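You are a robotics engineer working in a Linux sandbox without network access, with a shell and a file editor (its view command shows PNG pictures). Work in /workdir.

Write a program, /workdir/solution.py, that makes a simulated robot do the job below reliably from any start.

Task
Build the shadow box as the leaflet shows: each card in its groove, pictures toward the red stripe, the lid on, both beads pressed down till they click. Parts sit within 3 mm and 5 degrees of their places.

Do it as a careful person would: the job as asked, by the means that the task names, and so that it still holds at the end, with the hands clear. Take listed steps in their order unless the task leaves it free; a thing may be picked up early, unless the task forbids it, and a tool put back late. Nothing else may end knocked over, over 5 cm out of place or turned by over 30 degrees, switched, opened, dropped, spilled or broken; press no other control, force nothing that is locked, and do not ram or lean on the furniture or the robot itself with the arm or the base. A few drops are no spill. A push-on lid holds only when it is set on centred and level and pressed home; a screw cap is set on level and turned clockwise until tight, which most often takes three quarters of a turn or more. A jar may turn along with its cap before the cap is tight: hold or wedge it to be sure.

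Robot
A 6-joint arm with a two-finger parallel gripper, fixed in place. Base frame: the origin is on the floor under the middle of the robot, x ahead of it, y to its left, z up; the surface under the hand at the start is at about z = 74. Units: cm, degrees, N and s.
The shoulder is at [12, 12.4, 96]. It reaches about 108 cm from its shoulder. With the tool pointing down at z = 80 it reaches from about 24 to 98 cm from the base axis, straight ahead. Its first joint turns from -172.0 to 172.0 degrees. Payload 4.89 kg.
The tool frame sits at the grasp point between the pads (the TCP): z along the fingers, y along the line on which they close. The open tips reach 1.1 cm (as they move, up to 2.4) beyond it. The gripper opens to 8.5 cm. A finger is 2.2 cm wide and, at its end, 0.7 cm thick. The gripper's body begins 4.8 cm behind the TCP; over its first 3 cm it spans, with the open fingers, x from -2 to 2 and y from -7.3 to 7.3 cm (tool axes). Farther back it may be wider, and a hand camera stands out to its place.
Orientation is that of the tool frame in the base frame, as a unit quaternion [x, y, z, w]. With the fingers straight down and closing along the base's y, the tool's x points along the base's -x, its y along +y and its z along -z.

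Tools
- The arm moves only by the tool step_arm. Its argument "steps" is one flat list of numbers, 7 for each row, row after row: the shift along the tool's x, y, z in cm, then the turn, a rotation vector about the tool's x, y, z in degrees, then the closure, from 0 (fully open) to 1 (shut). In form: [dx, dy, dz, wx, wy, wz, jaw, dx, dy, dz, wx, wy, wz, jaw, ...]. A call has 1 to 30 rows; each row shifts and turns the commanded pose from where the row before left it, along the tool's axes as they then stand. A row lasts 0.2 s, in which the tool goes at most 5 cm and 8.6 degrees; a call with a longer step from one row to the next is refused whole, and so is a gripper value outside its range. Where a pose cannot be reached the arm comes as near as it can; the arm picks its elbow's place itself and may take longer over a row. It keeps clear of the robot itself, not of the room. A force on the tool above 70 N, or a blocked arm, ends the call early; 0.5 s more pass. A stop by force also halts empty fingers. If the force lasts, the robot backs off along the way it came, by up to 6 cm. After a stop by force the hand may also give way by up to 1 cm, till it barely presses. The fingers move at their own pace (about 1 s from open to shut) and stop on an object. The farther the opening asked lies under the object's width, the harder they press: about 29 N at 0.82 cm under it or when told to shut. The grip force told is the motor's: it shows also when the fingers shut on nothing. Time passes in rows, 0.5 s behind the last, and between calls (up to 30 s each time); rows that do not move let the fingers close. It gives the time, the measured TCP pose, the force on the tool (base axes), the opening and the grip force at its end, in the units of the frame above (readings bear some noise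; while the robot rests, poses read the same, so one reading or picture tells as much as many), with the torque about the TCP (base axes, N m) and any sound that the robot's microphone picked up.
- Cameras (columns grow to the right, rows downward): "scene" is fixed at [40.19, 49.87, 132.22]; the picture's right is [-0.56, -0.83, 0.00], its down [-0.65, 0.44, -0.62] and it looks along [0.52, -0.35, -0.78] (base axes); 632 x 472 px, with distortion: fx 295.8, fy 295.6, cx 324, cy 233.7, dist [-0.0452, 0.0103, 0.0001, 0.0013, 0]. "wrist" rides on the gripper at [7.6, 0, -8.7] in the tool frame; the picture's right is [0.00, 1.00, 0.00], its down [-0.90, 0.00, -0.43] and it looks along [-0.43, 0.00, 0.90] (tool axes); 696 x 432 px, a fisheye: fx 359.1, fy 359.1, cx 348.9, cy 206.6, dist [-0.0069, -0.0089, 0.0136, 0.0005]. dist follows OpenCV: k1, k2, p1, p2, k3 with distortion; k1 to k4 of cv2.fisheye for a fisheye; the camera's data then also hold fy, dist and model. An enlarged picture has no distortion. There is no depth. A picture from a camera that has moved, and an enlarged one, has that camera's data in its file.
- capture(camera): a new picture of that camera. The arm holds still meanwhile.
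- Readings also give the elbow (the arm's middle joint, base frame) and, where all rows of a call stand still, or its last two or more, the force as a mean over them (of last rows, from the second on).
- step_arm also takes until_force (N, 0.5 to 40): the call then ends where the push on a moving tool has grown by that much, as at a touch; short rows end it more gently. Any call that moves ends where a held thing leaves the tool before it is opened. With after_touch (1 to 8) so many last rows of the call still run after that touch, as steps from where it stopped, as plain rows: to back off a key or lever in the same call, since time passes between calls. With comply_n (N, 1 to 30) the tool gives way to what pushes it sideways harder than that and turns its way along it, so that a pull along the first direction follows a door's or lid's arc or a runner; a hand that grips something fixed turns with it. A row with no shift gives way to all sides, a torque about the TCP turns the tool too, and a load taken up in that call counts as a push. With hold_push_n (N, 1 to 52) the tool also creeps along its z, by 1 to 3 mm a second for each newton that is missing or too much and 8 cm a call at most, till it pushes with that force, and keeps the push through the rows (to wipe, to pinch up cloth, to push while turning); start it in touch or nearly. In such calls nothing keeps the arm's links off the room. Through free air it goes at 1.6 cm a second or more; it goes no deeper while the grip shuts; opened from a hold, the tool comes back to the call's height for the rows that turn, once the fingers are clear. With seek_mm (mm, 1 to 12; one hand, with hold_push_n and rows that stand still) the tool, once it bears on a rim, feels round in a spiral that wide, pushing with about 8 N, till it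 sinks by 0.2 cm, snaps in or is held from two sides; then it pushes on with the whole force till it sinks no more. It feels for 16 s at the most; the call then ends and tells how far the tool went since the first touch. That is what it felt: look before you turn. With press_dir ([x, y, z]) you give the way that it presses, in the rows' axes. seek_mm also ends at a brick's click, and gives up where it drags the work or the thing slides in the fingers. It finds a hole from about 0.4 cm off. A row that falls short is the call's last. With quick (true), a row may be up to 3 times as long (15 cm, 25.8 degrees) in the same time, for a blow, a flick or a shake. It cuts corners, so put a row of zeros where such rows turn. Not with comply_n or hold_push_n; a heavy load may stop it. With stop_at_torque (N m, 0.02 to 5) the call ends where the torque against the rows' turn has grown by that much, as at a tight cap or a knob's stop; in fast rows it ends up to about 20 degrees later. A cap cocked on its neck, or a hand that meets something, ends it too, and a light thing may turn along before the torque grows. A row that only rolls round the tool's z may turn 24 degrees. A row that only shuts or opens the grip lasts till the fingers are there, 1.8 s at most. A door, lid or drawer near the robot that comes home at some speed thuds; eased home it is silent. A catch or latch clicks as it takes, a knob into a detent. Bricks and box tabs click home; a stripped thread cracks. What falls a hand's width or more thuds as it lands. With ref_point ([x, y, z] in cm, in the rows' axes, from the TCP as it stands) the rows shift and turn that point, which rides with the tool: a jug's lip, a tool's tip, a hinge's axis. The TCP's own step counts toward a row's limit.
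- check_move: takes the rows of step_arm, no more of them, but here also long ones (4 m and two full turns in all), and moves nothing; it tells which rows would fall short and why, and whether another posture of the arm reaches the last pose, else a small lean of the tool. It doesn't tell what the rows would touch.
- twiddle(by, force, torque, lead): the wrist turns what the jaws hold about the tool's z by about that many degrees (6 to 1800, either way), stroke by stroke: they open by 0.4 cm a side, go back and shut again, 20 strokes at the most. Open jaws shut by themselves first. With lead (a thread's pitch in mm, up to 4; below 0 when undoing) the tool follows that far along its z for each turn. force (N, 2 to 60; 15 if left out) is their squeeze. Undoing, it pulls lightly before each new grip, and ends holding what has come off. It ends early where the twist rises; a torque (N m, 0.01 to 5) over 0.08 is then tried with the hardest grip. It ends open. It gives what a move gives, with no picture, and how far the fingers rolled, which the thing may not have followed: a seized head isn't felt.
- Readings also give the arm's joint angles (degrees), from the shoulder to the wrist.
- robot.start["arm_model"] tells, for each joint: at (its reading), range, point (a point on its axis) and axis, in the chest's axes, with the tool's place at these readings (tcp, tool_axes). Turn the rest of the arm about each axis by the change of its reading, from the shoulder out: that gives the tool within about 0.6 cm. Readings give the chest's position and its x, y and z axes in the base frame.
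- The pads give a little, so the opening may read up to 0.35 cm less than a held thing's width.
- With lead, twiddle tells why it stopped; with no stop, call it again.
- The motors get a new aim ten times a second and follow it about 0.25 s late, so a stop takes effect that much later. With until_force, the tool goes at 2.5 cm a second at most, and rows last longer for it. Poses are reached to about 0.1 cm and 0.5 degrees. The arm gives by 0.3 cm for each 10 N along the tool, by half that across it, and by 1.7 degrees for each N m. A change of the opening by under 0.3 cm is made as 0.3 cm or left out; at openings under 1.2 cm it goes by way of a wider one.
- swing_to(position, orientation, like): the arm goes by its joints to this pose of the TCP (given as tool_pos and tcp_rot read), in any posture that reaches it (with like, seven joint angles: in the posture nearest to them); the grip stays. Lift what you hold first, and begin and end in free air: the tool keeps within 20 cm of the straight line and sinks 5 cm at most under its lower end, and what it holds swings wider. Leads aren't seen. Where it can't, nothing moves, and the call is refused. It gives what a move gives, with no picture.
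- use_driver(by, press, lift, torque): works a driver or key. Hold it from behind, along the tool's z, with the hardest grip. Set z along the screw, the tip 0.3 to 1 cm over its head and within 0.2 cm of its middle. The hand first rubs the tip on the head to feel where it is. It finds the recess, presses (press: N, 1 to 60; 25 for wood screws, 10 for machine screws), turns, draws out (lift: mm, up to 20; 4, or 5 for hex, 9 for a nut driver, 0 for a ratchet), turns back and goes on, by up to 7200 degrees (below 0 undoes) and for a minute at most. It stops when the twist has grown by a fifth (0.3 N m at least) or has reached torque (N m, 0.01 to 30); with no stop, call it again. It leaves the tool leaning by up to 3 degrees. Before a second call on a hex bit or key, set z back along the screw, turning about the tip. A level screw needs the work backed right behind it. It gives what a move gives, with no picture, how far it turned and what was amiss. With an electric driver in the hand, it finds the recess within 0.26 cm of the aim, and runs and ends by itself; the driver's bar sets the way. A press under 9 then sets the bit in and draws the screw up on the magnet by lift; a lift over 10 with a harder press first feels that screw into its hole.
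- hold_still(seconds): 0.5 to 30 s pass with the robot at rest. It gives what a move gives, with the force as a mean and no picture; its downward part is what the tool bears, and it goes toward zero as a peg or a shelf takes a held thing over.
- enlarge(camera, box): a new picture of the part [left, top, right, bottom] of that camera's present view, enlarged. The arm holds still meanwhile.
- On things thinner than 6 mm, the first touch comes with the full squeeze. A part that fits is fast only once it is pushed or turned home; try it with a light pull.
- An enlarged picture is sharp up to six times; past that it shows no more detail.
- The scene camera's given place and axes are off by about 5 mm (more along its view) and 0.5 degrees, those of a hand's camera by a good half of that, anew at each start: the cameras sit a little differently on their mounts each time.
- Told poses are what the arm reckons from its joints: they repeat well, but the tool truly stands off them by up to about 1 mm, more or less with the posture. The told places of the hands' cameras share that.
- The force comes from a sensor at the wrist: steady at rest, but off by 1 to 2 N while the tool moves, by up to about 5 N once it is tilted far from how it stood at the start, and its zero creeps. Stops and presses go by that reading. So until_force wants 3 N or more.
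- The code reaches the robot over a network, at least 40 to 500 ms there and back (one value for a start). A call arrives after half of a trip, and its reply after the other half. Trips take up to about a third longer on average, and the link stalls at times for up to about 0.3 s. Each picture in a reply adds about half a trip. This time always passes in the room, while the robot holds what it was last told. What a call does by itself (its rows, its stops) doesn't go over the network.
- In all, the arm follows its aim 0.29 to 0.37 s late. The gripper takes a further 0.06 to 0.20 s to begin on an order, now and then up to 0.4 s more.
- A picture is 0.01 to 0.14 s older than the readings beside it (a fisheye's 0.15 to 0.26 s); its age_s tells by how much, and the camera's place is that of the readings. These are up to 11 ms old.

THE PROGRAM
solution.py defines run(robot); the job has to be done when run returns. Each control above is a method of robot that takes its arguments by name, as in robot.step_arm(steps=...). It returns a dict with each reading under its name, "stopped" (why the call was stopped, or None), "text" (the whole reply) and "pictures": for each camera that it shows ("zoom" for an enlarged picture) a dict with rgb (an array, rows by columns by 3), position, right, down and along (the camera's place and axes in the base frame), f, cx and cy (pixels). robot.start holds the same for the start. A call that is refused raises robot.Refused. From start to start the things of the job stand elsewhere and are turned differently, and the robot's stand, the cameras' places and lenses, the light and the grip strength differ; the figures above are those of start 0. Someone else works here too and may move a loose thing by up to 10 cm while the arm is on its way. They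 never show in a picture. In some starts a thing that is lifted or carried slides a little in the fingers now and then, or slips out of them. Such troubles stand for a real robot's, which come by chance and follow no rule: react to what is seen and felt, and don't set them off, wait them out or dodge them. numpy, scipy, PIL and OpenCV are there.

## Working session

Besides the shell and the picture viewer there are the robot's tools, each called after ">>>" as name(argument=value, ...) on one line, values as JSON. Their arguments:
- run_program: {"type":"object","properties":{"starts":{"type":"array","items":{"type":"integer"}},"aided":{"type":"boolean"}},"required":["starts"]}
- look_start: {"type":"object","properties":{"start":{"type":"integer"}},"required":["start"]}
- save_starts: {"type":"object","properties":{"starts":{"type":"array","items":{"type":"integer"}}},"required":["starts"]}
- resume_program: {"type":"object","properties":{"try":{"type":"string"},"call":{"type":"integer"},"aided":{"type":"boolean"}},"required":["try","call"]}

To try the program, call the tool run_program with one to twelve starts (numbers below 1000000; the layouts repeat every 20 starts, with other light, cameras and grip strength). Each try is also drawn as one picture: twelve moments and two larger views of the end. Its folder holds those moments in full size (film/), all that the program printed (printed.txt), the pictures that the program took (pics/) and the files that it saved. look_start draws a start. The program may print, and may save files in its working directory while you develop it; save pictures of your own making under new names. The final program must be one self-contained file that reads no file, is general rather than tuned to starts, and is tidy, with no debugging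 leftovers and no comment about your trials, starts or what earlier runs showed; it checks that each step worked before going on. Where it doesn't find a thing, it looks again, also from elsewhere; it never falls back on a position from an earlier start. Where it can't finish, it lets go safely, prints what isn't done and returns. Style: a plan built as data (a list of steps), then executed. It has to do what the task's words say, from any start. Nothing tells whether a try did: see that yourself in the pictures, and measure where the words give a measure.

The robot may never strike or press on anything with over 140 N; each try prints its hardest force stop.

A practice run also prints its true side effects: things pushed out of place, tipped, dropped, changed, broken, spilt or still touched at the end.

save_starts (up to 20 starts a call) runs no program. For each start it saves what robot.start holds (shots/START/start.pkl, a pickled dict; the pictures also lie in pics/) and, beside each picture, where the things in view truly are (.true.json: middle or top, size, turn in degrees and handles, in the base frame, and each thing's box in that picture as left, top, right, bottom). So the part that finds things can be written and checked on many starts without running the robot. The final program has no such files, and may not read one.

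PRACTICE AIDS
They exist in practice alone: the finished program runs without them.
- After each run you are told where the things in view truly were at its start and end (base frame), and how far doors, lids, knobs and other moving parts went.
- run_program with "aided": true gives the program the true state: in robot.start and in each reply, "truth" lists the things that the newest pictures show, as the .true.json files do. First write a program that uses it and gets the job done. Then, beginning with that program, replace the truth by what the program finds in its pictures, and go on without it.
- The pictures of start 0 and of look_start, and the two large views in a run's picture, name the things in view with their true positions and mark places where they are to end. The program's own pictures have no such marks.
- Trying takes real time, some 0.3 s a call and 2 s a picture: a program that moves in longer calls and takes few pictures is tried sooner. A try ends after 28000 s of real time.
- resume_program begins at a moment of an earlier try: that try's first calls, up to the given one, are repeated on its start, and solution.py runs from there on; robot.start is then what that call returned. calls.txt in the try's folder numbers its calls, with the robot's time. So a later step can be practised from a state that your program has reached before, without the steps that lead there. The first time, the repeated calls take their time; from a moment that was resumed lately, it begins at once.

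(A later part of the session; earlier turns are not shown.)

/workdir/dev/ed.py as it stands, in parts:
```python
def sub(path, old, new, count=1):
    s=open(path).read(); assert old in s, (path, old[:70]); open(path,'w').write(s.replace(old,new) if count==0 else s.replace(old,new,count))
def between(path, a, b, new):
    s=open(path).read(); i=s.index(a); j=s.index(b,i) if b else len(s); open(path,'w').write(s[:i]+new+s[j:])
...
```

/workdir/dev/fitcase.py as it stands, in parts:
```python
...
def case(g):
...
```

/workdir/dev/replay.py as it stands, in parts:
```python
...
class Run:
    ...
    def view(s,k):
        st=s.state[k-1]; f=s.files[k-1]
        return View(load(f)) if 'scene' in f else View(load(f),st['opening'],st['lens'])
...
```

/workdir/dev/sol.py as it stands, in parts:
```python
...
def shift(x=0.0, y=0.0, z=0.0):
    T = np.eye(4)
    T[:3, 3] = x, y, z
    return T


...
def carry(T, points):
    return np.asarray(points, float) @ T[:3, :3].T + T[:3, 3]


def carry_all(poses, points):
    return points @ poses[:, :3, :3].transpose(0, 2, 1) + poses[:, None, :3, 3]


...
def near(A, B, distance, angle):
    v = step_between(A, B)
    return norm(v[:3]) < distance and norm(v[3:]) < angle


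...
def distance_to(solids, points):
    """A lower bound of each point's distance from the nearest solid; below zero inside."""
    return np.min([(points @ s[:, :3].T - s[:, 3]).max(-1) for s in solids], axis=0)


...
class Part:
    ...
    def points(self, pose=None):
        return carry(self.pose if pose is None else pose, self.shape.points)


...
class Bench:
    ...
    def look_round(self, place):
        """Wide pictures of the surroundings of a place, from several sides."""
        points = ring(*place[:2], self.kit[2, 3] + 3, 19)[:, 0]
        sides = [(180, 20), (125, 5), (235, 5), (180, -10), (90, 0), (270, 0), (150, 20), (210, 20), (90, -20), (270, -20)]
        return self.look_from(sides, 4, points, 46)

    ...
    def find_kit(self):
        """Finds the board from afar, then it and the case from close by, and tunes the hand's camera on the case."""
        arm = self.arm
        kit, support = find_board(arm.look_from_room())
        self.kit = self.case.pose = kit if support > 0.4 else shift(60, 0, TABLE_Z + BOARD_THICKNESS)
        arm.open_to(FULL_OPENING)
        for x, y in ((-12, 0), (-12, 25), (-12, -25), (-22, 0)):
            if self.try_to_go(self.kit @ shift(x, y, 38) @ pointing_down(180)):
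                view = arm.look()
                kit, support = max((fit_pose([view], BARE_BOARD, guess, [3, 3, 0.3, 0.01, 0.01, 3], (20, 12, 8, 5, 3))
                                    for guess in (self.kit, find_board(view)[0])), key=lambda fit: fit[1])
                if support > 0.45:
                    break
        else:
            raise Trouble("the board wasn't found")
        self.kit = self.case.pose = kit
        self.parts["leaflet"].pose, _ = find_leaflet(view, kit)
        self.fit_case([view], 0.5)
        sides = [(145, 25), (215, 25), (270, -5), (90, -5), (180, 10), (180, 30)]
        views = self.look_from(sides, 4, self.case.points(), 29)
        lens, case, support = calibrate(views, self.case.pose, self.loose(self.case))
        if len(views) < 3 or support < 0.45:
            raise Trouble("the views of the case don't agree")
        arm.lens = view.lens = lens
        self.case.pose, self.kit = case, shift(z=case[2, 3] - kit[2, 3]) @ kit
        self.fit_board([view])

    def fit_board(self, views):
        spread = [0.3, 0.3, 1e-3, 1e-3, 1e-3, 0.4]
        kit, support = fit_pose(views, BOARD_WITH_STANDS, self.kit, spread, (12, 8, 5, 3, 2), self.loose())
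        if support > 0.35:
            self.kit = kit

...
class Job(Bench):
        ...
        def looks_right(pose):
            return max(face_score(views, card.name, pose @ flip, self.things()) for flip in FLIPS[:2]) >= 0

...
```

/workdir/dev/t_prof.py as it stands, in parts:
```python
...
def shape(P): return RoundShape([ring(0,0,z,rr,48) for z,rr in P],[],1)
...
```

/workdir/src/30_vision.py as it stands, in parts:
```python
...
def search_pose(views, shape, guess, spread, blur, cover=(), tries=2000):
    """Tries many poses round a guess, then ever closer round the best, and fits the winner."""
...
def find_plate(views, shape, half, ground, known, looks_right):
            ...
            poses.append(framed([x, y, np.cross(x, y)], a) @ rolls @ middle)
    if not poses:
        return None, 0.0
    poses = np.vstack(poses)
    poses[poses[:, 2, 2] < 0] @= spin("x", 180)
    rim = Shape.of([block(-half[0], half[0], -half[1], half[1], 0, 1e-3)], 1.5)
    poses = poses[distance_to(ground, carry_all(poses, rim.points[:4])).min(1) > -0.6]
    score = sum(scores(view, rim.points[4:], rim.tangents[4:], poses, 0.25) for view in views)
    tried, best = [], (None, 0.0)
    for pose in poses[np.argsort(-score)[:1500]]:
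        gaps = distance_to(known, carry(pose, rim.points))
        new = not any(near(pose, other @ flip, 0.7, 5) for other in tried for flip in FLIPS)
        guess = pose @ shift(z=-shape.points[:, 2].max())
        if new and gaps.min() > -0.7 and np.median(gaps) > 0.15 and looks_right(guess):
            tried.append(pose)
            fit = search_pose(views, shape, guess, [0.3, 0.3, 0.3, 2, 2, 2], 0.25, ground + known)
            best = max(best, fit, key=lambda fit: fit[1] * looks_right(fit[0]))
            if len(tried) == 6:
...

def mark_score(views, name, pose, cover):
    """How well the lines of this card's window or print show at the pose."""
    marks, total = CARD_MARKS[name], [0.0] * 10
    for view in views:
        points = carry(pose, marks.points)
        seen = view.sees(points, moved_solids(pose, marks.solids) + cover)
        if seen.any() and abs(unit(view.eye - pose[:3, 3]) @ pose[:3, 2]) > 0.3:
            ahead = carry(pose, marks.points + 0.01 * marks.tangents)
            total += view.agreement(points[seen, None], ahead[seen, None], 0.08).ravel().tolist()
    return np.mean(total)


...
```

```bash
cd /workdir && cat src/60_job.py; cat dev/dbg.py dev/replay.py dev/ed.py dev/nocards.py build.sh show.sh
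```

```text
# ---------------------------------------------------------------- the job

SEARCH_PLACES = [(3, 24), (3, -26), (0, 0), (-18, 22), (-18, -22), (8, 46), (3, -46), (20, 0)]
CLOSE_SIDES = [(180, 25), (90, 25), (270, 25), (0, 20), (135, 25), (225, 25), (45, 20), (315, 20),
               (180, 0), (90, 0), (270, 0), (90, -30), (270, -30), (45, -30), (0, -30)]
BEAD_OPENING = 3.2
FREE_SPOTS = [(7, 17), (-2, 30), (7, -26), (-2, -28), (7, 35), (-2, 36), (7, -34)]


def card_grasp(goals, side, flip, lean, along=0.0, depth=1.9, tilt=0.0):
    """The fingers on the faces of a card, `depth` inside the edge that lies `side` degrees round from its top.

    The hand leans in the card's plane by `lean` and stands out of that plane by `tilt`.
    """
    tip = spin("z", side) @ shift(CARD_HALF[side % 180 // 90] - depth, along) @ spin("y", 90) @ pointing_down(90 + flip, lean)
    pose = tip @ spin("x", tilt) @ shift(z=-TIP)
    hold = tip @ shift(z=depth * (np.cos(np.radians(tilt)) - 1) - TIP)
    return Grasp(pose, shift(*-(depth + 1.5) * tip[:3, 2]) @ pose, hold, goals)


def straight_grasp(pose, goals):
    return Grasp(pose, pose @ shift(z=-3.5), pose, goals)


class Job(Bench):
    """The steps of the plan. Each returns whether its part is now in place, and is called until it is."""

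    def slot(self, stand):
        return self.kit @ shift(*stand) @ UPRIGHT

    def seat(self, groove):
        return self.case.pose @ shift((2.5 - groove) * GROOVE_PITCH, 0, CASE_FLOOR) @ UPRIGHT

    def survey(self):
        """Finds the kit, tells the cards in the stands apart, and notes where lid and beads are."""
        self.find_kit()
        cards = [self.parts[name] for name in CARD_LINES]
        for x, y in SEARCH_PLACES[:2]:
            views = self.look_round(carry(self.kit, (x, y, 0)))
            for stand in (stand for stand in STANDS if stand[1] * y > 0):
                pose, support = self.fit_standing_card(views, self.slot(stand))
                if support > 0.3:
                    card = max(cards, key=lambda card: self.way_round(card, views, pose, pose)[1])
                    card.pose, card.sure = self.way_round(card, views, pose, pose)[0], True
                    cards.remove(card)
            self.note_beads(views)
            if self.parts["lid"].pose is None:
                self.spot_lid(self.parts["lid"], views, None)

    # ---- finding the parts

    def search(self, part, spot):
        """Looks for a part that isn't known to be anywhere: round its last place first, then all over the table."""
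        last, part.pose = part.pose, None
        places = carry(self.kit, [(x, y, 0) for x, y in SEARCH_PLACES])
        if last is not None:
            places = [last[:3, 3], *sorted(places, key=lambda place: norm(place - last[:3, 3]))]
        for place in places:
            views = self.look_round(place)
            self.fit_board(views)
            self.note_beads(views)
            if spot(part, views, last):
                return
        raise Trouble("it is nowhere to be seen")

    def fit_standing_card(self, views, guess):
        return search_pose(views, CARD, guess, [0.1, 0.3, 0.15, 0.3, 0.7, 0.3], 0.2, self.things())

    def way_round(self, card, views, pose, last):
        """Which way round the card would lie at this pose, and how well that agrees with the views."""
        cover, poses = self.things(card), [pose @ flip for flip in FLIPS]
        score = [mark_score(views, card.name, T, cover) + 0.3 * face_score(views, card.name, T, cover)
                 + (0 if last is None else 0.01 * np.trace(last[:3, :3].T @ T[:3, :3])) for T in poses]
        return poses[np.argmax(score)], max(score)

    def spot_card(self, card, views, last):
        def looks_right(pose):
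            return max(face_score(views, card.name, pose @ flip, self.things()) for flip in FLIPS[:2]) >= 0

        slots = [self.slot(stand) for stand in STANDS] + [self.seat(groove) for groove in range(6)]
        slots = [pose for pose in slots if np.median(distance_to(self.loose(), card.points(pose))) > 0.5]
        fits = [self.fit_standing_card(views, pose) for pose in slots if last is None or norm((pose - last)[:2, 3]) < 12]
        fits.append(find_plate(views, CARD, CARD_HALF, self.ground(), self.things(), looks_right))
        pose, support = max(fits, key=lambda fit: fit[1])
        if support > 0.4:
            card.pose, card.sure = self.way_round(card, views, pose, last)[0], True
        return card.sure

    def spot_lid(self, lid, views, last):
        pose, support = find_plate(views, LID, CASE_HALF, self.ground(), self.things(),
                                   lambda pose: lid_score(views, pose, self.things()) > 0.5)
        if support > 0.5:
            lid.pose, lid.sure = pose, True
        return lid.sure

    def note_beads(self, views):
        """Takes the round red things that two views agree on for the beads that are still to be fitted."""
        beads = [part for part in self.parts.values() if part.shape is BEAD]
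        leaflet = self.parts["leaflet"]
        solids = self.ground() + self.things(leaflet, *beads)
        seen = [place for view in views for place in spot_beads(view, solids)
                if view.sees(place[None], moved_solids(leaflet.pose, LEAFLET.solids))[0]]
        places = []
        for place in seen:
            alike = [other for other in seen if norm(other - place) < 1.3]
            taken = places + [bead.pose[:3, 3] for bead in beads if bead.done]
            if len(alike) > 1 and all(norm(other - place) > 1.5 for other in taken):
                places.append(np.mean(alike, axis=0))
        for bead, place in zip([bead for bead in beads if not bead.done], places):
            bead.pose, bead.sure = shift(*place), False

    def spot_bead(self, bead, views=None, last=None):
        """Looks closely at the place of a bead, to tell how it lies."""
        if bead.pose is None:
            return False
        rough, bead.pose, sights = bead.pose[:3, 3], None, []
        for view in self.look_from(CLOSE_SIDES, 3, rough + BEAD.points, 28, in_sight=0.7, margin=4):
            places = spot_beads(view, self.ground() + self.things())
            sights += [(view, min(places, key=lambda place: norm(place - rough)))] if places else []
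        if len(sights) < 2:
            return False
        views, places = zip(*sights)
        pose, support = fit_bead(views, crossing([view.eye for view in views], places))
        if support > 0.45:
            bead.pose, bead.sure = shift(*pose[:3, 3]) if tilt_of(pose) < 20 else pose, True
        return bead.sure

    # ---- the cards

    def take_card(self, card, grasp):
        def look_again(view):
            return fit_pose([view], CARD, card.pose, [0.1, 0.15, 0.2, 0.7, 0.7, 0.3], (16, 10, 6, 3, 2), self.things(card))

        self.take(card, 1.6, grasp, (0.1, 1.3), look_again)

    def insert_card(self, card, groove):
        arm = self.arm
        if not card.sure:
            self.search(card, self.spot_card)
        if near(card.pose, self.seat(groove), 0.3, 4):
            return True
        grasps = [card_grasp([self.seat(groove)], 0, flip, lean) for lean in (14, 22, 30) for flip in (0, 180)]
        choice = card.pose[2, 0] > 0.9 and self.choose_grasp(card, 1.6, 0.7, grasps)
        if not choice:
            return self.stand_card(card)
        self.take_card(card, choice[0])
        depth = CASE_TOP - CASE_FLOOR
        for _ in range(2):
            over_rib = shift(z=depth + 1.5) @ self.seat(groove) @ shift(z=-GROOVE_PITCH / 2)
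            self.go([over_rib @ inv(self.in_hand)])
            self.track_case()
            pose = fit_held_card(arm.look(card.points(self.held_pose())), self.held_pose())
            if pose is None:
                raise Trouble("it has slid too far in the fingers")
            self.in_hand = inv(arm.pose) @ pose
            self.hold_at(shift(z=depth + 0.7) @ self.seat(groove), (-CARD_HALF[0], 0, 0))
            legs = ((depth - 1, 0.15), (0.8, 0.5), (-0.5, 0.12))
            any(self.sink(self.seat(groove), height, stride) for height, stride in legs)
            if self.height_over(self.seat(groove)) < 0.4:
                break
            arm.rise(depth + 1.5 - self.height_over(self.seat(groove)), 0.7)
        else:
            raise Trouble("it doesn't go into its groove")
        self.let_go(0.7)
        view = arm.look(card.points(self.seat(groove)))
        card.pose, support = fit_pose([view], CARD, self.seat(groove), [0.1] * 6, (7, 5, 3, 2), self.things(card))
        card.sure = support > 0.3
        return card.sure and near(card.pose, self.seat(groove), 0.3, 4)

    def stand_card(self, card):
        raise Trouble("no way to take it")

    # ---- the lid

    def put_lid_on(self, lid):
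        arm = self.arm
        if not lid.sure:
            self.search(lid, self.spot_lid)

        def look_again(view):
            return search_pose([view], LID, lid.pose, [0.2, 0.2, 0.2, 1, 1, 1], 0.2, self.ground() + self.things(lid))

        homes = [self.case.pose @ shift(z=CASE_TOP) @ spin("z", turn) for turn in (0, 180)]
        if any(near(lid.pose, home, 0.25, 2) for home in homes):
            return True
        grasps = [straight_grasp(shift(z=1.0) @ pointing_down(heading, lean) @ shift(z=-TIP - abs(lean) / 60), homes)
                  for lean in (0, -15, 15, -30, 30) for heading in (90, 270, 0, 180, 45, 135, 225, 315)]
        choice = self.choose_grasp(lid, 4.5, 3.2, grasps)
        if not choice:
            raise Trouble("there is no way to take it")
        self.take(lid, 4.5, choice[0], (1.2, 2.6), look_again)
        on_case, depth = inv(self.case.pose) @ choice[1], PEG_TOP - CASE_TOP
        over = shift(z=depth + 3) @ choice[1] @ inv(self.in_hand)
        self.go(sorted([over @ shift(y=side * 15) for side in (1, -1)], key=lambda T: norm((T - arm.pose)[:3, 3])))
        self.track_case()
        home = self.case.pose @ on_case
        for _ in range(2):
            self.go([shift(z=depth + 1.5) @ home @ inv(self.in_hand)])
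            self.measure_held(arm.look(lid.points(self.held_pose())), [0.1, 0.1, 0.4, 1.5, 1.5, 1.5])
            self.hold_at(shift(z=depth + 0.6) @ home)
            self.sink(home, -0.5, 0.12)
            if self.height_over(home) < 0.4:
                break
            arm.rise(depth + 1.5 - self.height_over(home), 0.7)
        else:
            raise Trouble("it doesn't go onto the pegs")
        self.let_go(3.2)
        lid.pose, support = look_again(arm.look(lid.points()))
        lid.sure = support > 0.3
        return lid.sure and near(lid.pose, home, 0.25, 2)

    # ---- the beads

    def take_bead(self, bead, grasp):
        def look_again(view):
            level = shift(*bead.pose[:3, 3])
            pose, support = search_pose([view], BEAD, bead.pose, [0.15, 0.15, 0.15, 1, 1, 1], 0.1)
            ray = pose[:3, 3] - view.eye
            return shift(*ray * (level - pose)[2, 3] / ray[2]) @ pose, support

        self.take(bead, BEAD_OPENING, grasp, (1.4, 2.3), look_again, margin=4)

    def press_bead_on(self, bead, side):
        arm = self.arm
        if not bead.sure and not self.spot_bead(bead):
            self.search(bead, self.spot_bead)

        def home():
            return self.case.pose @ shift(0, side * PEG_Y, CASE_TOP + LID_THICKNESS + BEAD_RADIUS)

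        depth = PEG_TOP - CASE_TOP - LID_THICKNESS
        if tilt_of(bead.pose) < 25 and norm((bead.pose - home())[:3, 3]) < depth:
            return self.push_bead_home(bead, home())
        grasps = []
        for lean, heading in product((0, 12, -12, 25, -25), range(0, 360, 30)):
            pose = pointing_down(heading, lean) @ shift(z=0.7 - abs(lean) / 70 - TIP)
            grasps.append(straight_grasp(pose, [home() @ spin("z", turn - heading) for turn in (180, 90 * side, -90 * side)]))
        choice = tilt_of(bead.pose) < 25 and self.choose_grasp(bead, BEAD_OPENING, 2.8, grasps)
        if not choice:
            return self.turn_bead_up(bead)
        self.take_bead(bead, choice[0])
        turn = inv(home()) @ choice[1]
        for _ in range(2):
            self.go([shift(z=depth + 2) @ home() @ turn @ inv(self.in_hand)])
            self.track_case()
            self.measure_held(arm.look(bead.points(self.held_pose()), margin=4), [0.05, 0.05, 0.4, 1, 1, 1])
            self.hold_at(shift(z=depth + 0.5) @ home() @ turn, (0, 0, -BEAD_RADIUS))
            self.sink(home(), 0, 0.08)
            if self.height_over(home()) < depth - 0.3:
                break
            arm.rise(2)
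        else:
            raise Trouble("it doesn't go onto its peg")
        clicked = "snap" in arm.reading["text"] or arm.press_till_click()
        self.let_go(2.8)
        return self.check_bead(bead, home()) and clicked

    def check_bead(self, bead, home):
        view = self.arm.look(bead.points(home), margin=4)
        bead.pose, support = search_pose([view], BEAD, home, [0.05, 0.05, 0.3, 1, 1, 1], 0.1)
        bead.sure = support > 0.3
        return bead.sure and norm((bead.pose - home)[:3, 3]) < 0.5

    def push_bead_home(self, bead, home):
        """Presses a bead that sits on its peg down with the shut fingertips."""
        arm = self.arm
        arm.open_to(0)
        self.go([home @ shift(z=BEAD_RADIUS + 2.5) @ pointing_down(heading) @ shift(z=-TIP) for heading in (180, 90, 270)])
        arm.lower(3, 0.12, 4)
        arm.press_till_click()
        seated = (carry(arm.pose, (0, 0, TIP)) - home[:3, 3])[2] < BEAD_RADIUS + 0.25
        arm.rise(3)
        arm.open_to(BEAD_OPENING)
        return self.check_bead(bead, home) and seated

    def turn_bead_up(self, bead):
        """Sets a bead down on a free spot, as nearly upright as one grasp can get it."""
        axis, place = bead.pose[:3, 2], shift(*bead.pose[:3, 3])
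        toward, ranked = np.degrees(np.arctan2(axis[1], axis[0])), []
        spots = sorted((carry(self.kit, (x, y, 0)) for x, y in FREE_SPOTS), key=lambda spot: norm(spot - place[:3, 3]))
        spots = [spot for spot in spots if distance_to(self.things(bead), spot + (0, 0, 1)) > 3.5][:2]
        leans = (0, 15, -15, 30, -30, 40, -40)
        for turn, lean, after, aside in product(range(0, 360, 30), leans, leans, (0, 0.3, -0.3, 0.6, -0.6)):
            if turn % 180 == 0 or after == 0:
                pose = inv(bead.pose) @ place @ pointing_down(toward + turn, lean) @ shift(aside, 0, 0.4 - TIP)
                rests = [pointing_down(heading, after) @ inv(pose) for heading in range(0, 360, 45)]
                left = tilt_of(rests[0])
                rank = min(max(left, 20), 60) + 0.2 * max(left, 90) + 0.1 * (abs(lean) + abs(after)) + 9 * abs(aside)
                ranked.append((rank, pose, rests))

        def goals(rests):
            return [shift(*spot[:2], spot[2] - bead.points(rest)[:, 2].min() + rest[2, 3]) @ framed(rest[:3, :3].T, np.zeros(3))
                    for spot in spots for rest in rests]

        grasps = (straight_grasp(pose, goals(rests)) for _, pose, rests in sorted(ranked, key=lambda entry: entry[0]))
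        choice = self.choose_grasp(bead, BEAD_OPENING, BEAD_OPENING, grasps)
        if not choice:
            raise Trouble("there is no way to take it")
        self.take_bead(bead, choice[0])
        self.set_down(choice[1], BEAD_OPENING)
        bead.sure = False
        return False

    # ---- running the plan

    def carry_out(self, action, name, *details):
        """Works at one step of the plan. Returns whether it is done."""
        part = self.parts[name]
        for _ in range(ATTEMPTS):
            try:
                self.free_hand()
                part.done = getattr(self, action)(part, *details)
            except Trouble as trouble:
                print(f"{name}: {trouble}")
                part.sure = False
            if part.done:
                return True
        return False


def run(robot):
    job = Job(robot)
    job.survey()
    for step in PLAN:
        if not job.carry_out(*step):
            break


# ======== DEBUG
import time as _time, sys as _sys, pickle as _pickle
_STATE = []
np.set_printoptions(precision=2, suppress=True, linewidth=200)
_LOG = open('log.txt', 'w')
_JOB = [None]; _TRUTH = {}; _DEPTH = [0]
def _fmt(v):
    if isinstance(v, (float, np.floating)): return f'{v:.2f}'
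    if isinstance(v, np.ndarray) and v.shape == (4, 4):
        T = inv(_JOB[0].kit) @ v if _JOB[0] else v
        return f'<{T[:3, 3]} r{Rotation.from_matrix(T[:3, :3]).as_rotvec(degrees=True).round(1)}>'
    if isinstance(v, Part): return str(v.name or [k for k, p in _JOB[0].parts.items() if p is v][0])
    if isinstance(v, Grasp): return f'G{v.pose[:3, 3]}z{v.pose[:3, 2]}x{v.pose[:3, 0]}'
    if isinstance(v, tuple): return '(' + ', '.join(map(_fmt, v)) + ')'
    if isinstance(v, list): return f'[{len(v)}]'
    return str(v)[:150]
def log(*a):
    print('  ' * _DEPTH[0] + ' '.join(v if isinstance(v, str) else _fmt(v) for v in a), file=_LOG, flush=True)
def _shape(a):
    for v in a:
        if isinstance(v, Shape): return [k for k, g in globals().items() if g is v][0]
    return ''
def _wrap_fn(name):
    f = globals()[name]
    def g(*a, **k):
        if _QUIET[0]: return f(*a, **k)
        _QUIET[0] = True; t = _time.time()
        try: r = f(*a, **k)
        finally: _QUIET[0] = False
        guess = a[2] if name in ('fit_pose', 'search_pose') else None
        if name == 'fit_held_card' and r is not None: log('~held d(tool)', np.r_[a[0].tool[:3, :3].T @ (r - a[1])[:3, 3], a[0].tool[:3, :3].T @ a[1][:3, :3] @ step_between(a[1], r)[3:]], r); return r
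        log('~' + name, _shape(a), r, *(('d', step_between(guess, r[0])) if guess is not None else ()), *([f'{_time.time() - t:.0f}s'] if _time.time() - t > 2 else []))
        return r
    globals()[name] = g
_QUIET = [False]
for _n in ('fit_pose', 'search_pose', 'calibrate', 'find_board', 'find_leaflet', 'find_plate', 'fit_bead', 'fit_held_card'): _wrap_fn(_n)
def _wrap_m(cls, name, ret=True):
    f = getattr(cls, name)
    def g(self, *a, **k):
        t = _time.time()
        if not ret or ret == 'both': log('>' + name, *[v for v in a if isinstance(v, (Part, int, str))], f'[call {_SPY[0].n} t={_SPY[0].last["t"]}]')
        _DEPTH[0] += 1
        try: r = f(self, *a, **k)
        finally: _DEPTH[0] -= 1
        if ret: log('<' + name, r, *[v.pose for v in a if isinstance(v, Part) and name.startswith('spot')], *([f'{_time.time() - t:.0f}s'] if _time.time() - t > 3 else []))
        return r
    setattr(cls, name, g)
for _n in ('insert_card', 'put_lid_on', 'press_bead_on'): _wrap_m(Job, _n, 'both')
for _n in ('stand_card', 'turn_bead_up', 'search', 'survey', 'take', 'set_down', 'drag_card'):
    if hasattr(Job, _n): _wrap_m(Job, _n, False)
for _n in ('choose_grasp', 'spot_bead', 'spot_card', 'spot_lid'): _wrap_m(Job, _n)
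_init = Job.__init__
def _i(self, r): _init(self, r); _JOB[0] = self
Job.__init__ = _i
_ti = Trouble.__init__
def _t(self, *a): _ti(self, *a); log('!!TROUBLE', *a, f'[call {_SPY[0].n}] line {_sys._getframe(1).f_lineno}')
Trouble.__init__ = _t
_SPY = [None]
class _Spy:
    def __init__(s, r):
        s._r = r; s.start = r.start; s.Refused = r.Refused; s.n = 0; s.seen = {}; s.k = 0; s.last = r.start; _SPY[0] = s; s.pics = 0
    def __getattr__(s, name):
        f = getattr(s._r, name)
        def g(**kw):
            r = f(**kw); s.n += 1
            if name in ('capture', 'enlarge'):
                s.k += 1; log(f'.pic{s.k}'); j = _JOB[0]
                _STATE.append(dict(kit=j.kit, lens=j.arm.lens, opening=j.arm.opening, tool=j.arm.pose, in_hand=j.in_hand, held=[k for k, p in j.parts.items() if p is j.held], poses={k: p.pose for k, p in j.parts.items()}, truth=r.get('truth')))
                _pickle.dump(_STATE, open('state.pkl', 'wb'))
                for t in r.get('truth', []):
                    key = (t['name'], tuple(t['centre']), t['yaw'], t['tilt'])
                    old = s.seen.get(t['name'], []); _TRUTH[t['name']] = t
                    if not any(np.abs(np.subtract(key[1], o[1])).max() < 0.15 and abs(key[3] - o[3]) < 2 and abs(key[2] - o[2]) < 2 for o in old[-3:]):
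                        s.seen[t['name']] = old + [key]
                        T = Rotation.from_quat(s.last['tcp_rot']).as_matrix().T @ (np.array(t['centre']) - s.last['tool_pos'])
                        if s.k > 1: log('  =truth', key[0][:12], carry(inv(_JOB[0].kit), key[1]), *key[2:], *(('in tool', T) if np.linalg.norm(T) < 7.5 else ()))
            elif name != 'check_move':
                s.last = r
                extra = [l[:110] for l in r['text'].split('\n') if l.split(':')[0] not in ('t', 'tool_pos', 'tcp_rot', 'force', 'mean force', 'wrist_torque', 'gripper_width', 'finger_force', 'joint angles', 'elbow', 'chest position', 'chest axes') and not l.startswith('joints allow')]
                extra = [l[:17] + ' touch' if 'changed by as much' in l else l for l in extra]
                j = _JOB[0]
                if extra or r['stopped']:
                    j and setattr(j.arm, 'reading', r)
                    log(f'#{s.n}', ';'.join(extra), np.array(r['force']), 'w', r['gripper_width'], *([j.held_pose()] if j and j.held else []))
            return r
        return g
_run = run
def run(robot):
    try: _run(_Spy(robot))
    except Exception:
        import traceback; log(traceback.format_exc()); print('EXC')
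from tools import load
from sol import *
import glob,pickle,time,json
np.set_printoptions(precision=2,suppress=True,linewidth=180)
class Run:
    def __init__(s,name):
        s.dir=f'/workdir/runs/{name}'; s.files=[f for f in sorted(glob.glob(s.dir+'/pics/*.png'),key=lambda f:int(f.split('/')[-1].split('_')[0])) if '/000_' not in f]
        s.state=pickle.load(open(s.dir+'/state.pkl','rb'))
        if len(s.files)!=len(s.state): print('count mismatch',len(s.files),len(s.state))
    def view(s,k):
        st=s.state[k-1]; f=s.files[k-1]
        return View(load(f)) if 'scene' in f else View(load(f),st['opening'],st['lens'])
    def job(s,k):
        st=s.state[k-1]; start=pickle.load(open('/workdir/shots/%d/start.pkl'%(int(s.dir.split('start')[-1])%20),'rb'))
        class R: pass
        r=R(); r.start=start; j=Job(r); j.kit=st['kit']; j.arm.lens=st['lens']; j.in_hand=st['in_hand']
        j.arm.reading=dict(start,tool_pos=st['tool'][:3,3],tcp_rot=Rotation.from_matrix(st['tool'][:3,:3]).as_quat(),gripper_width=st['opening'])
        for n,p in st['poses'].items(): j.parts[n].pose=p
        j.held=j.parts[st['held'][0]] if st['held'] else None
        return j
def draw(view,items,scale=1):
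    im=cv2.resize(view.picture['rgb'][:,:,::-1].copy(),None,fx=scale,fy=scale,interpolation=cv2.INTER_CUBIC)
    for (shape,pose),col in zip(items,[(0,255,0),(255,0,255),(255,255,0),(0,255,255)]*5):
        p=carry(pose,shape.points); p=p[view.sees(p,moved_solids(pose,shape.solids))]
        for u in (view.pixels(p)+.5)*scale-.5: cv2.circle(im,tuple((u*16).round().astype(int)),12,col,-1,cv2.LINE_AA,4)
    return im
def sub(path, old, new, count=1):
    s=open(path).read(); assert old in s, (path, old[:70]); open(path,'w').write(s.replace(old,new) if count==0 else s.replace(old,new,count))
def between(path, a, b, new):
    s=open(path).read(); i=s.index(a); j=s.index(b,i) if b else len(s); open(path,'w').write(s[:i]+new+s[j:])
H,G,M,V,A,B,J=['/workdir/src/'+n for n in('00_head.py','10_geometry.py','20_models.py','30_vision.py','50_arm.py','55_bench.py','60_job.py')]
PLAN = PLAN[6:]
#!/bin/bash
cd /workdir; cat src/*.py > dev/sol.py; cp dev/sol.py solution.py
for f in "$@"; do cat dev/$f.py >> solution.py; done
#!/bin/bash
# show.sh run from-pattern [n]
awk -v p="$2" '$0~p{f=1} f' /workdir/runs/$1/log.txt | grep -v "^ *\.pic" | sed 's/  */ /g; s/\[ /[/g; s/ \]/]/g; s/-0\. /0 /g; s/-0\.\]/0]/g; s/ 0\. / 0 /g' | cut -c1-${4:-170} | head -${3:-60}
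```

View /workdir/start0/pics/000_scene.png

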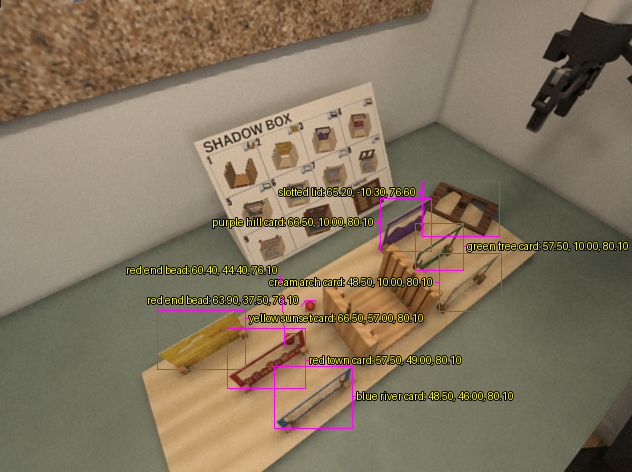

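```bash
cd /workdir && PYTHONPATH=dev python - <<'E'
from ed import *
between(V,"    tried, best = [], (None, 0.0)\n","def mark_score",'''    poses = poses[np.argsort(-score)[:1500]]
    gaps = distance_to(known, carry_all(poses, rim.points))
    poses, fits = poses[(gaps.min(1) > -0.7) & (np.median(gaps, axis=1) > 0.15)], [(None, 0.0)]
    for _ in range(60):
        if not len(poses) or len(fits) > 6 or fits[-1][1] > 0.8:
            break
        guess = poses[0] @ shift(z=-shape.points[:, 2].max())
        parallel = np.abs(np.sum(poses[:, :3, :3] * guess[:3, :3], axis=1)).min(1) > 0.99
        poses = poses[~parallel | (norm((poses - poses[0])[:, :3, 3], axis=1) > 0.9)]
        if looks_right(guess):
            pose, support = search_pose(views, shape, guess, [0.3, 0.3, 0.3, 2, 2, 2], 0.25, ground + known)
            fits.append((pose, support * looks_right(pose)))
    return max(fits, key=lambda fit: fit[1])


''')
sub(J,'''            views = self.look_round(carry(self.kit, (x, y, 0)))
            for stand''','''            views = self.look_round(carry(self.kit, (x, y, 0)))
            self.fit_board(views)
            for stand''')
sub(B,'''        arm.lens = view.lens = lens
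        self.case.pose, self.kit = case, shift(z=case[2, 3] - kit[2, 3]) @ kit
        self.fit_board([view])
''','''        arm.lens, self.case.pose = lens, case
        self.kit = case if near(kit, case, 1.2, 2) else shift(z=case[2, 3] - kit[2, 3]) @ kit
''')
E
./build.sh dbg; python -c "import solution"; rm -f log.txt
```

```text
(no output)
```

>>> run_program(starts=[1,4,13], aided=true)

```text
start 1: the program ran to its end; ended at 680 s after 364 calls; force stops 0; side effects: none; picture: runs/015_start1/film.png
truly, at the start (base frame, cm): yellow sunset card middle [71.5, 67.0, 80.1], turned -90.0 degrees; purple hill card middle [71.5, 20.0, 80.1], turned -90.0 degrees; red town card middle [62.5, 59.0, 80.1], turned -90.0 degrees; green tree card middle [62.5, 20.0, 80.1], turned -90.0 degrees; blue river card middle [53.5, 56.0, 80.1], turned -90.0 degrees; cream arch card middle [53.5, 20.0, 80.1], turned -90.0 degrees; slotted lid middle [63.1, 0.4, 76.6], turned 176.0 degrees; red end bead middle [71.1, 50.2, 76.1], turned 83.0 degrees; red end bead middle [48.9, 50.6, 75.0], turned -86.0 degrees; grooved case middle [60.0, 38.0, 81.8], turned -90.0 degrees; shadow box project board middle [63.0, 38.0, 75.7], turned -90.0 degrees
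truly, at the end (base frame, cm): yellow sunset card middle [64.7, 38.1, 81.7], turned -91.0 degrees; purple hill card middle [62.8, 38.1, 81.7], turned -91.0 degrees; red town card middle [60.8, 38.0, 81.7], turned -91.0 degrees; green tree card middle [58.9, 38.0, 81.7], turned -91.0 degrees; blue river card middle [57.0, 38.1, 81.7], turned -91.0 degrees; cream arch card middle [55.1, 38.2, 81.7], turned -91.0 degrees; slotted lid middle [59.9, 38.1, 88.4], turned -91.0 degrees; red end bead middle [60.0, 45.4, 88.5], turned -95.0 degrees; red end bead middle [59.8, 30.8, 88.5], turned 77.0 degrees; grooved case middle [59.9, 38.1, 81.8], turned -91.0 degrees; shadow box project board middle [63.0, 38.0, 75.7], turned -90.0 degrees; shadow box leaflet middle [87.8, 44.6, 87.3], turned -87.0 degrees

start 4: the program ran to its end; ended at 1050 s after 554 calls; force stops 0; side effects: none; picture: runs/015_start4/film.png
truly, at the start (base frame, cm): yellow sunset card middle [76.5, 37.0, 80.1], turned -90.0 degrees; purple hill card middle [76.5, -10.0, 80.1], turned -90.0 degrees; red town card middle [67.5, 29.0, 80.1], turned -90.0 degrees; green tree card middle [67.5, -10.0, 80.1], turned -90.0 degrees; blue river card middle [58.5, 26.0, 80.1], turned -90.0 degrees; cream arch card middle [58.5, -10.0, 80.1], turned -90.0 degrees; slotted lid middle [75.1, -34.7, 76.6], turned 12.0 degrees; red end bead middle [73.1, 37.3, 76.1], turned 114.0 degrees; red end bead middle [82.9, 40.3, 75.0], turned -53.0 degrees
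truly, at the end (base frame, cm): yellow sunset card middle [69.8, 8.2, 81.7], turned -90.0 degrees; purple hill card middle [67.9, 8.2, 81.7], turned -90.0 degrees; red town card middle [66.0, 8.2, 81.7], turned -90.0 degrees; green tree card middle [64.2, 8.1, 81.7], turned -90.0 degrees; blue river card middle [62.2, 8.1, 81.7], turned -90.0 degrees; cream arch card middle [60.3, 8.0, 81.7], turned -90.0 degrees; slotted lid middle [65.0, 8.2, 88.4], turned -90.0 degrees; red end bead middle [65.0, 15.4, 88.5], turned -75.0 degrees; red end bead middle [65.1, 0.8, 88.5], turned 32.0 degrees; grooved case middle [65.1, 8.1, 81.8], turned -90.0 degrees; shadow box project board middle [68.0, 8.0, 75.7], turned -90.0 degrees; shadow box leaflet middle [96.4, 0.3, 87.3], turned -93.0 degrees
second bead: it slipped out of the fingers

start 13: the program ran to its end; ended at 924 s after 448 calls; force stops 0; side effects: none; picture: runs/015_start13/film.png
truly, at the start (base frame, cm): yellow sunset card middle [87.3, -20.9, 80.1], turned -135.0 degrees; purple hill card middle [54.1, -54.1, 80.1], turned -135.0 degrees; red town card middle [75.3, -20.2, 80.1], turned -135.0 degrees; green tree card middle [47.7, -47.7, 80.1], turned -135.0 degrees; blue river card middle [66.8, -15.9, 80.1], turned -135.0 degrees; cream arch card middle [41.4, -41.4, 80.1], turned -135.0 degrees; slotted lid middle [33.2, -64.5, 76.6], turned 115.0 degrees; red end bead middle [69.2, -17.3, 76.1], turned -71.0 degrees; red end bead middle [51.4, -18.6, 75.0], turned -126.0 degrees; grooved case middle [58.7, -33.2, 81.8], turned -135.0 degrees; shadow box project board middle [60.8, -35.4, 75.7], turned -135.0 degrees
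truly, at the end (base frame, cm): yellow sunset card middle [62.2, -36.6, 81.7], turned -135.0 degrees; purple hill card middle [60.7, -35.2, 81.7], turned -135.0 degrees; red town card middle [59.3, -33.9, 81.7], turned -135.0 degrees; green tree card middle [58.0, -32.5, 81.7], turned -135.0 degrees; blue river card middle [56.7, -31.2, 81.7], turned -135.0 degrees; cream arch card middle [55.3, -29.9, 81.7], turned -135.0 degrees; slotted lid middle [58.7, -33.3, 88.4], turned -135.0 degrees; red end bead middle [69.2, -17.3, 76.1], turned -71.0 degrees; red end bead middle [75.0, -26.4, 76.0], turned 137.0 degrees; shadow box project board middle [60.8, -35.4, 75.7], turned -135.0 degrees; grooved case middle [58.7, -33.2, 81.8], turned -135.0 degrees; shadow box leaflet middle [81.6, -54.8, 87.3], turned -134.0 degrees
first bead: the fingers missed it
first bead: the fingers missed it
first bead: the fingers met something
```

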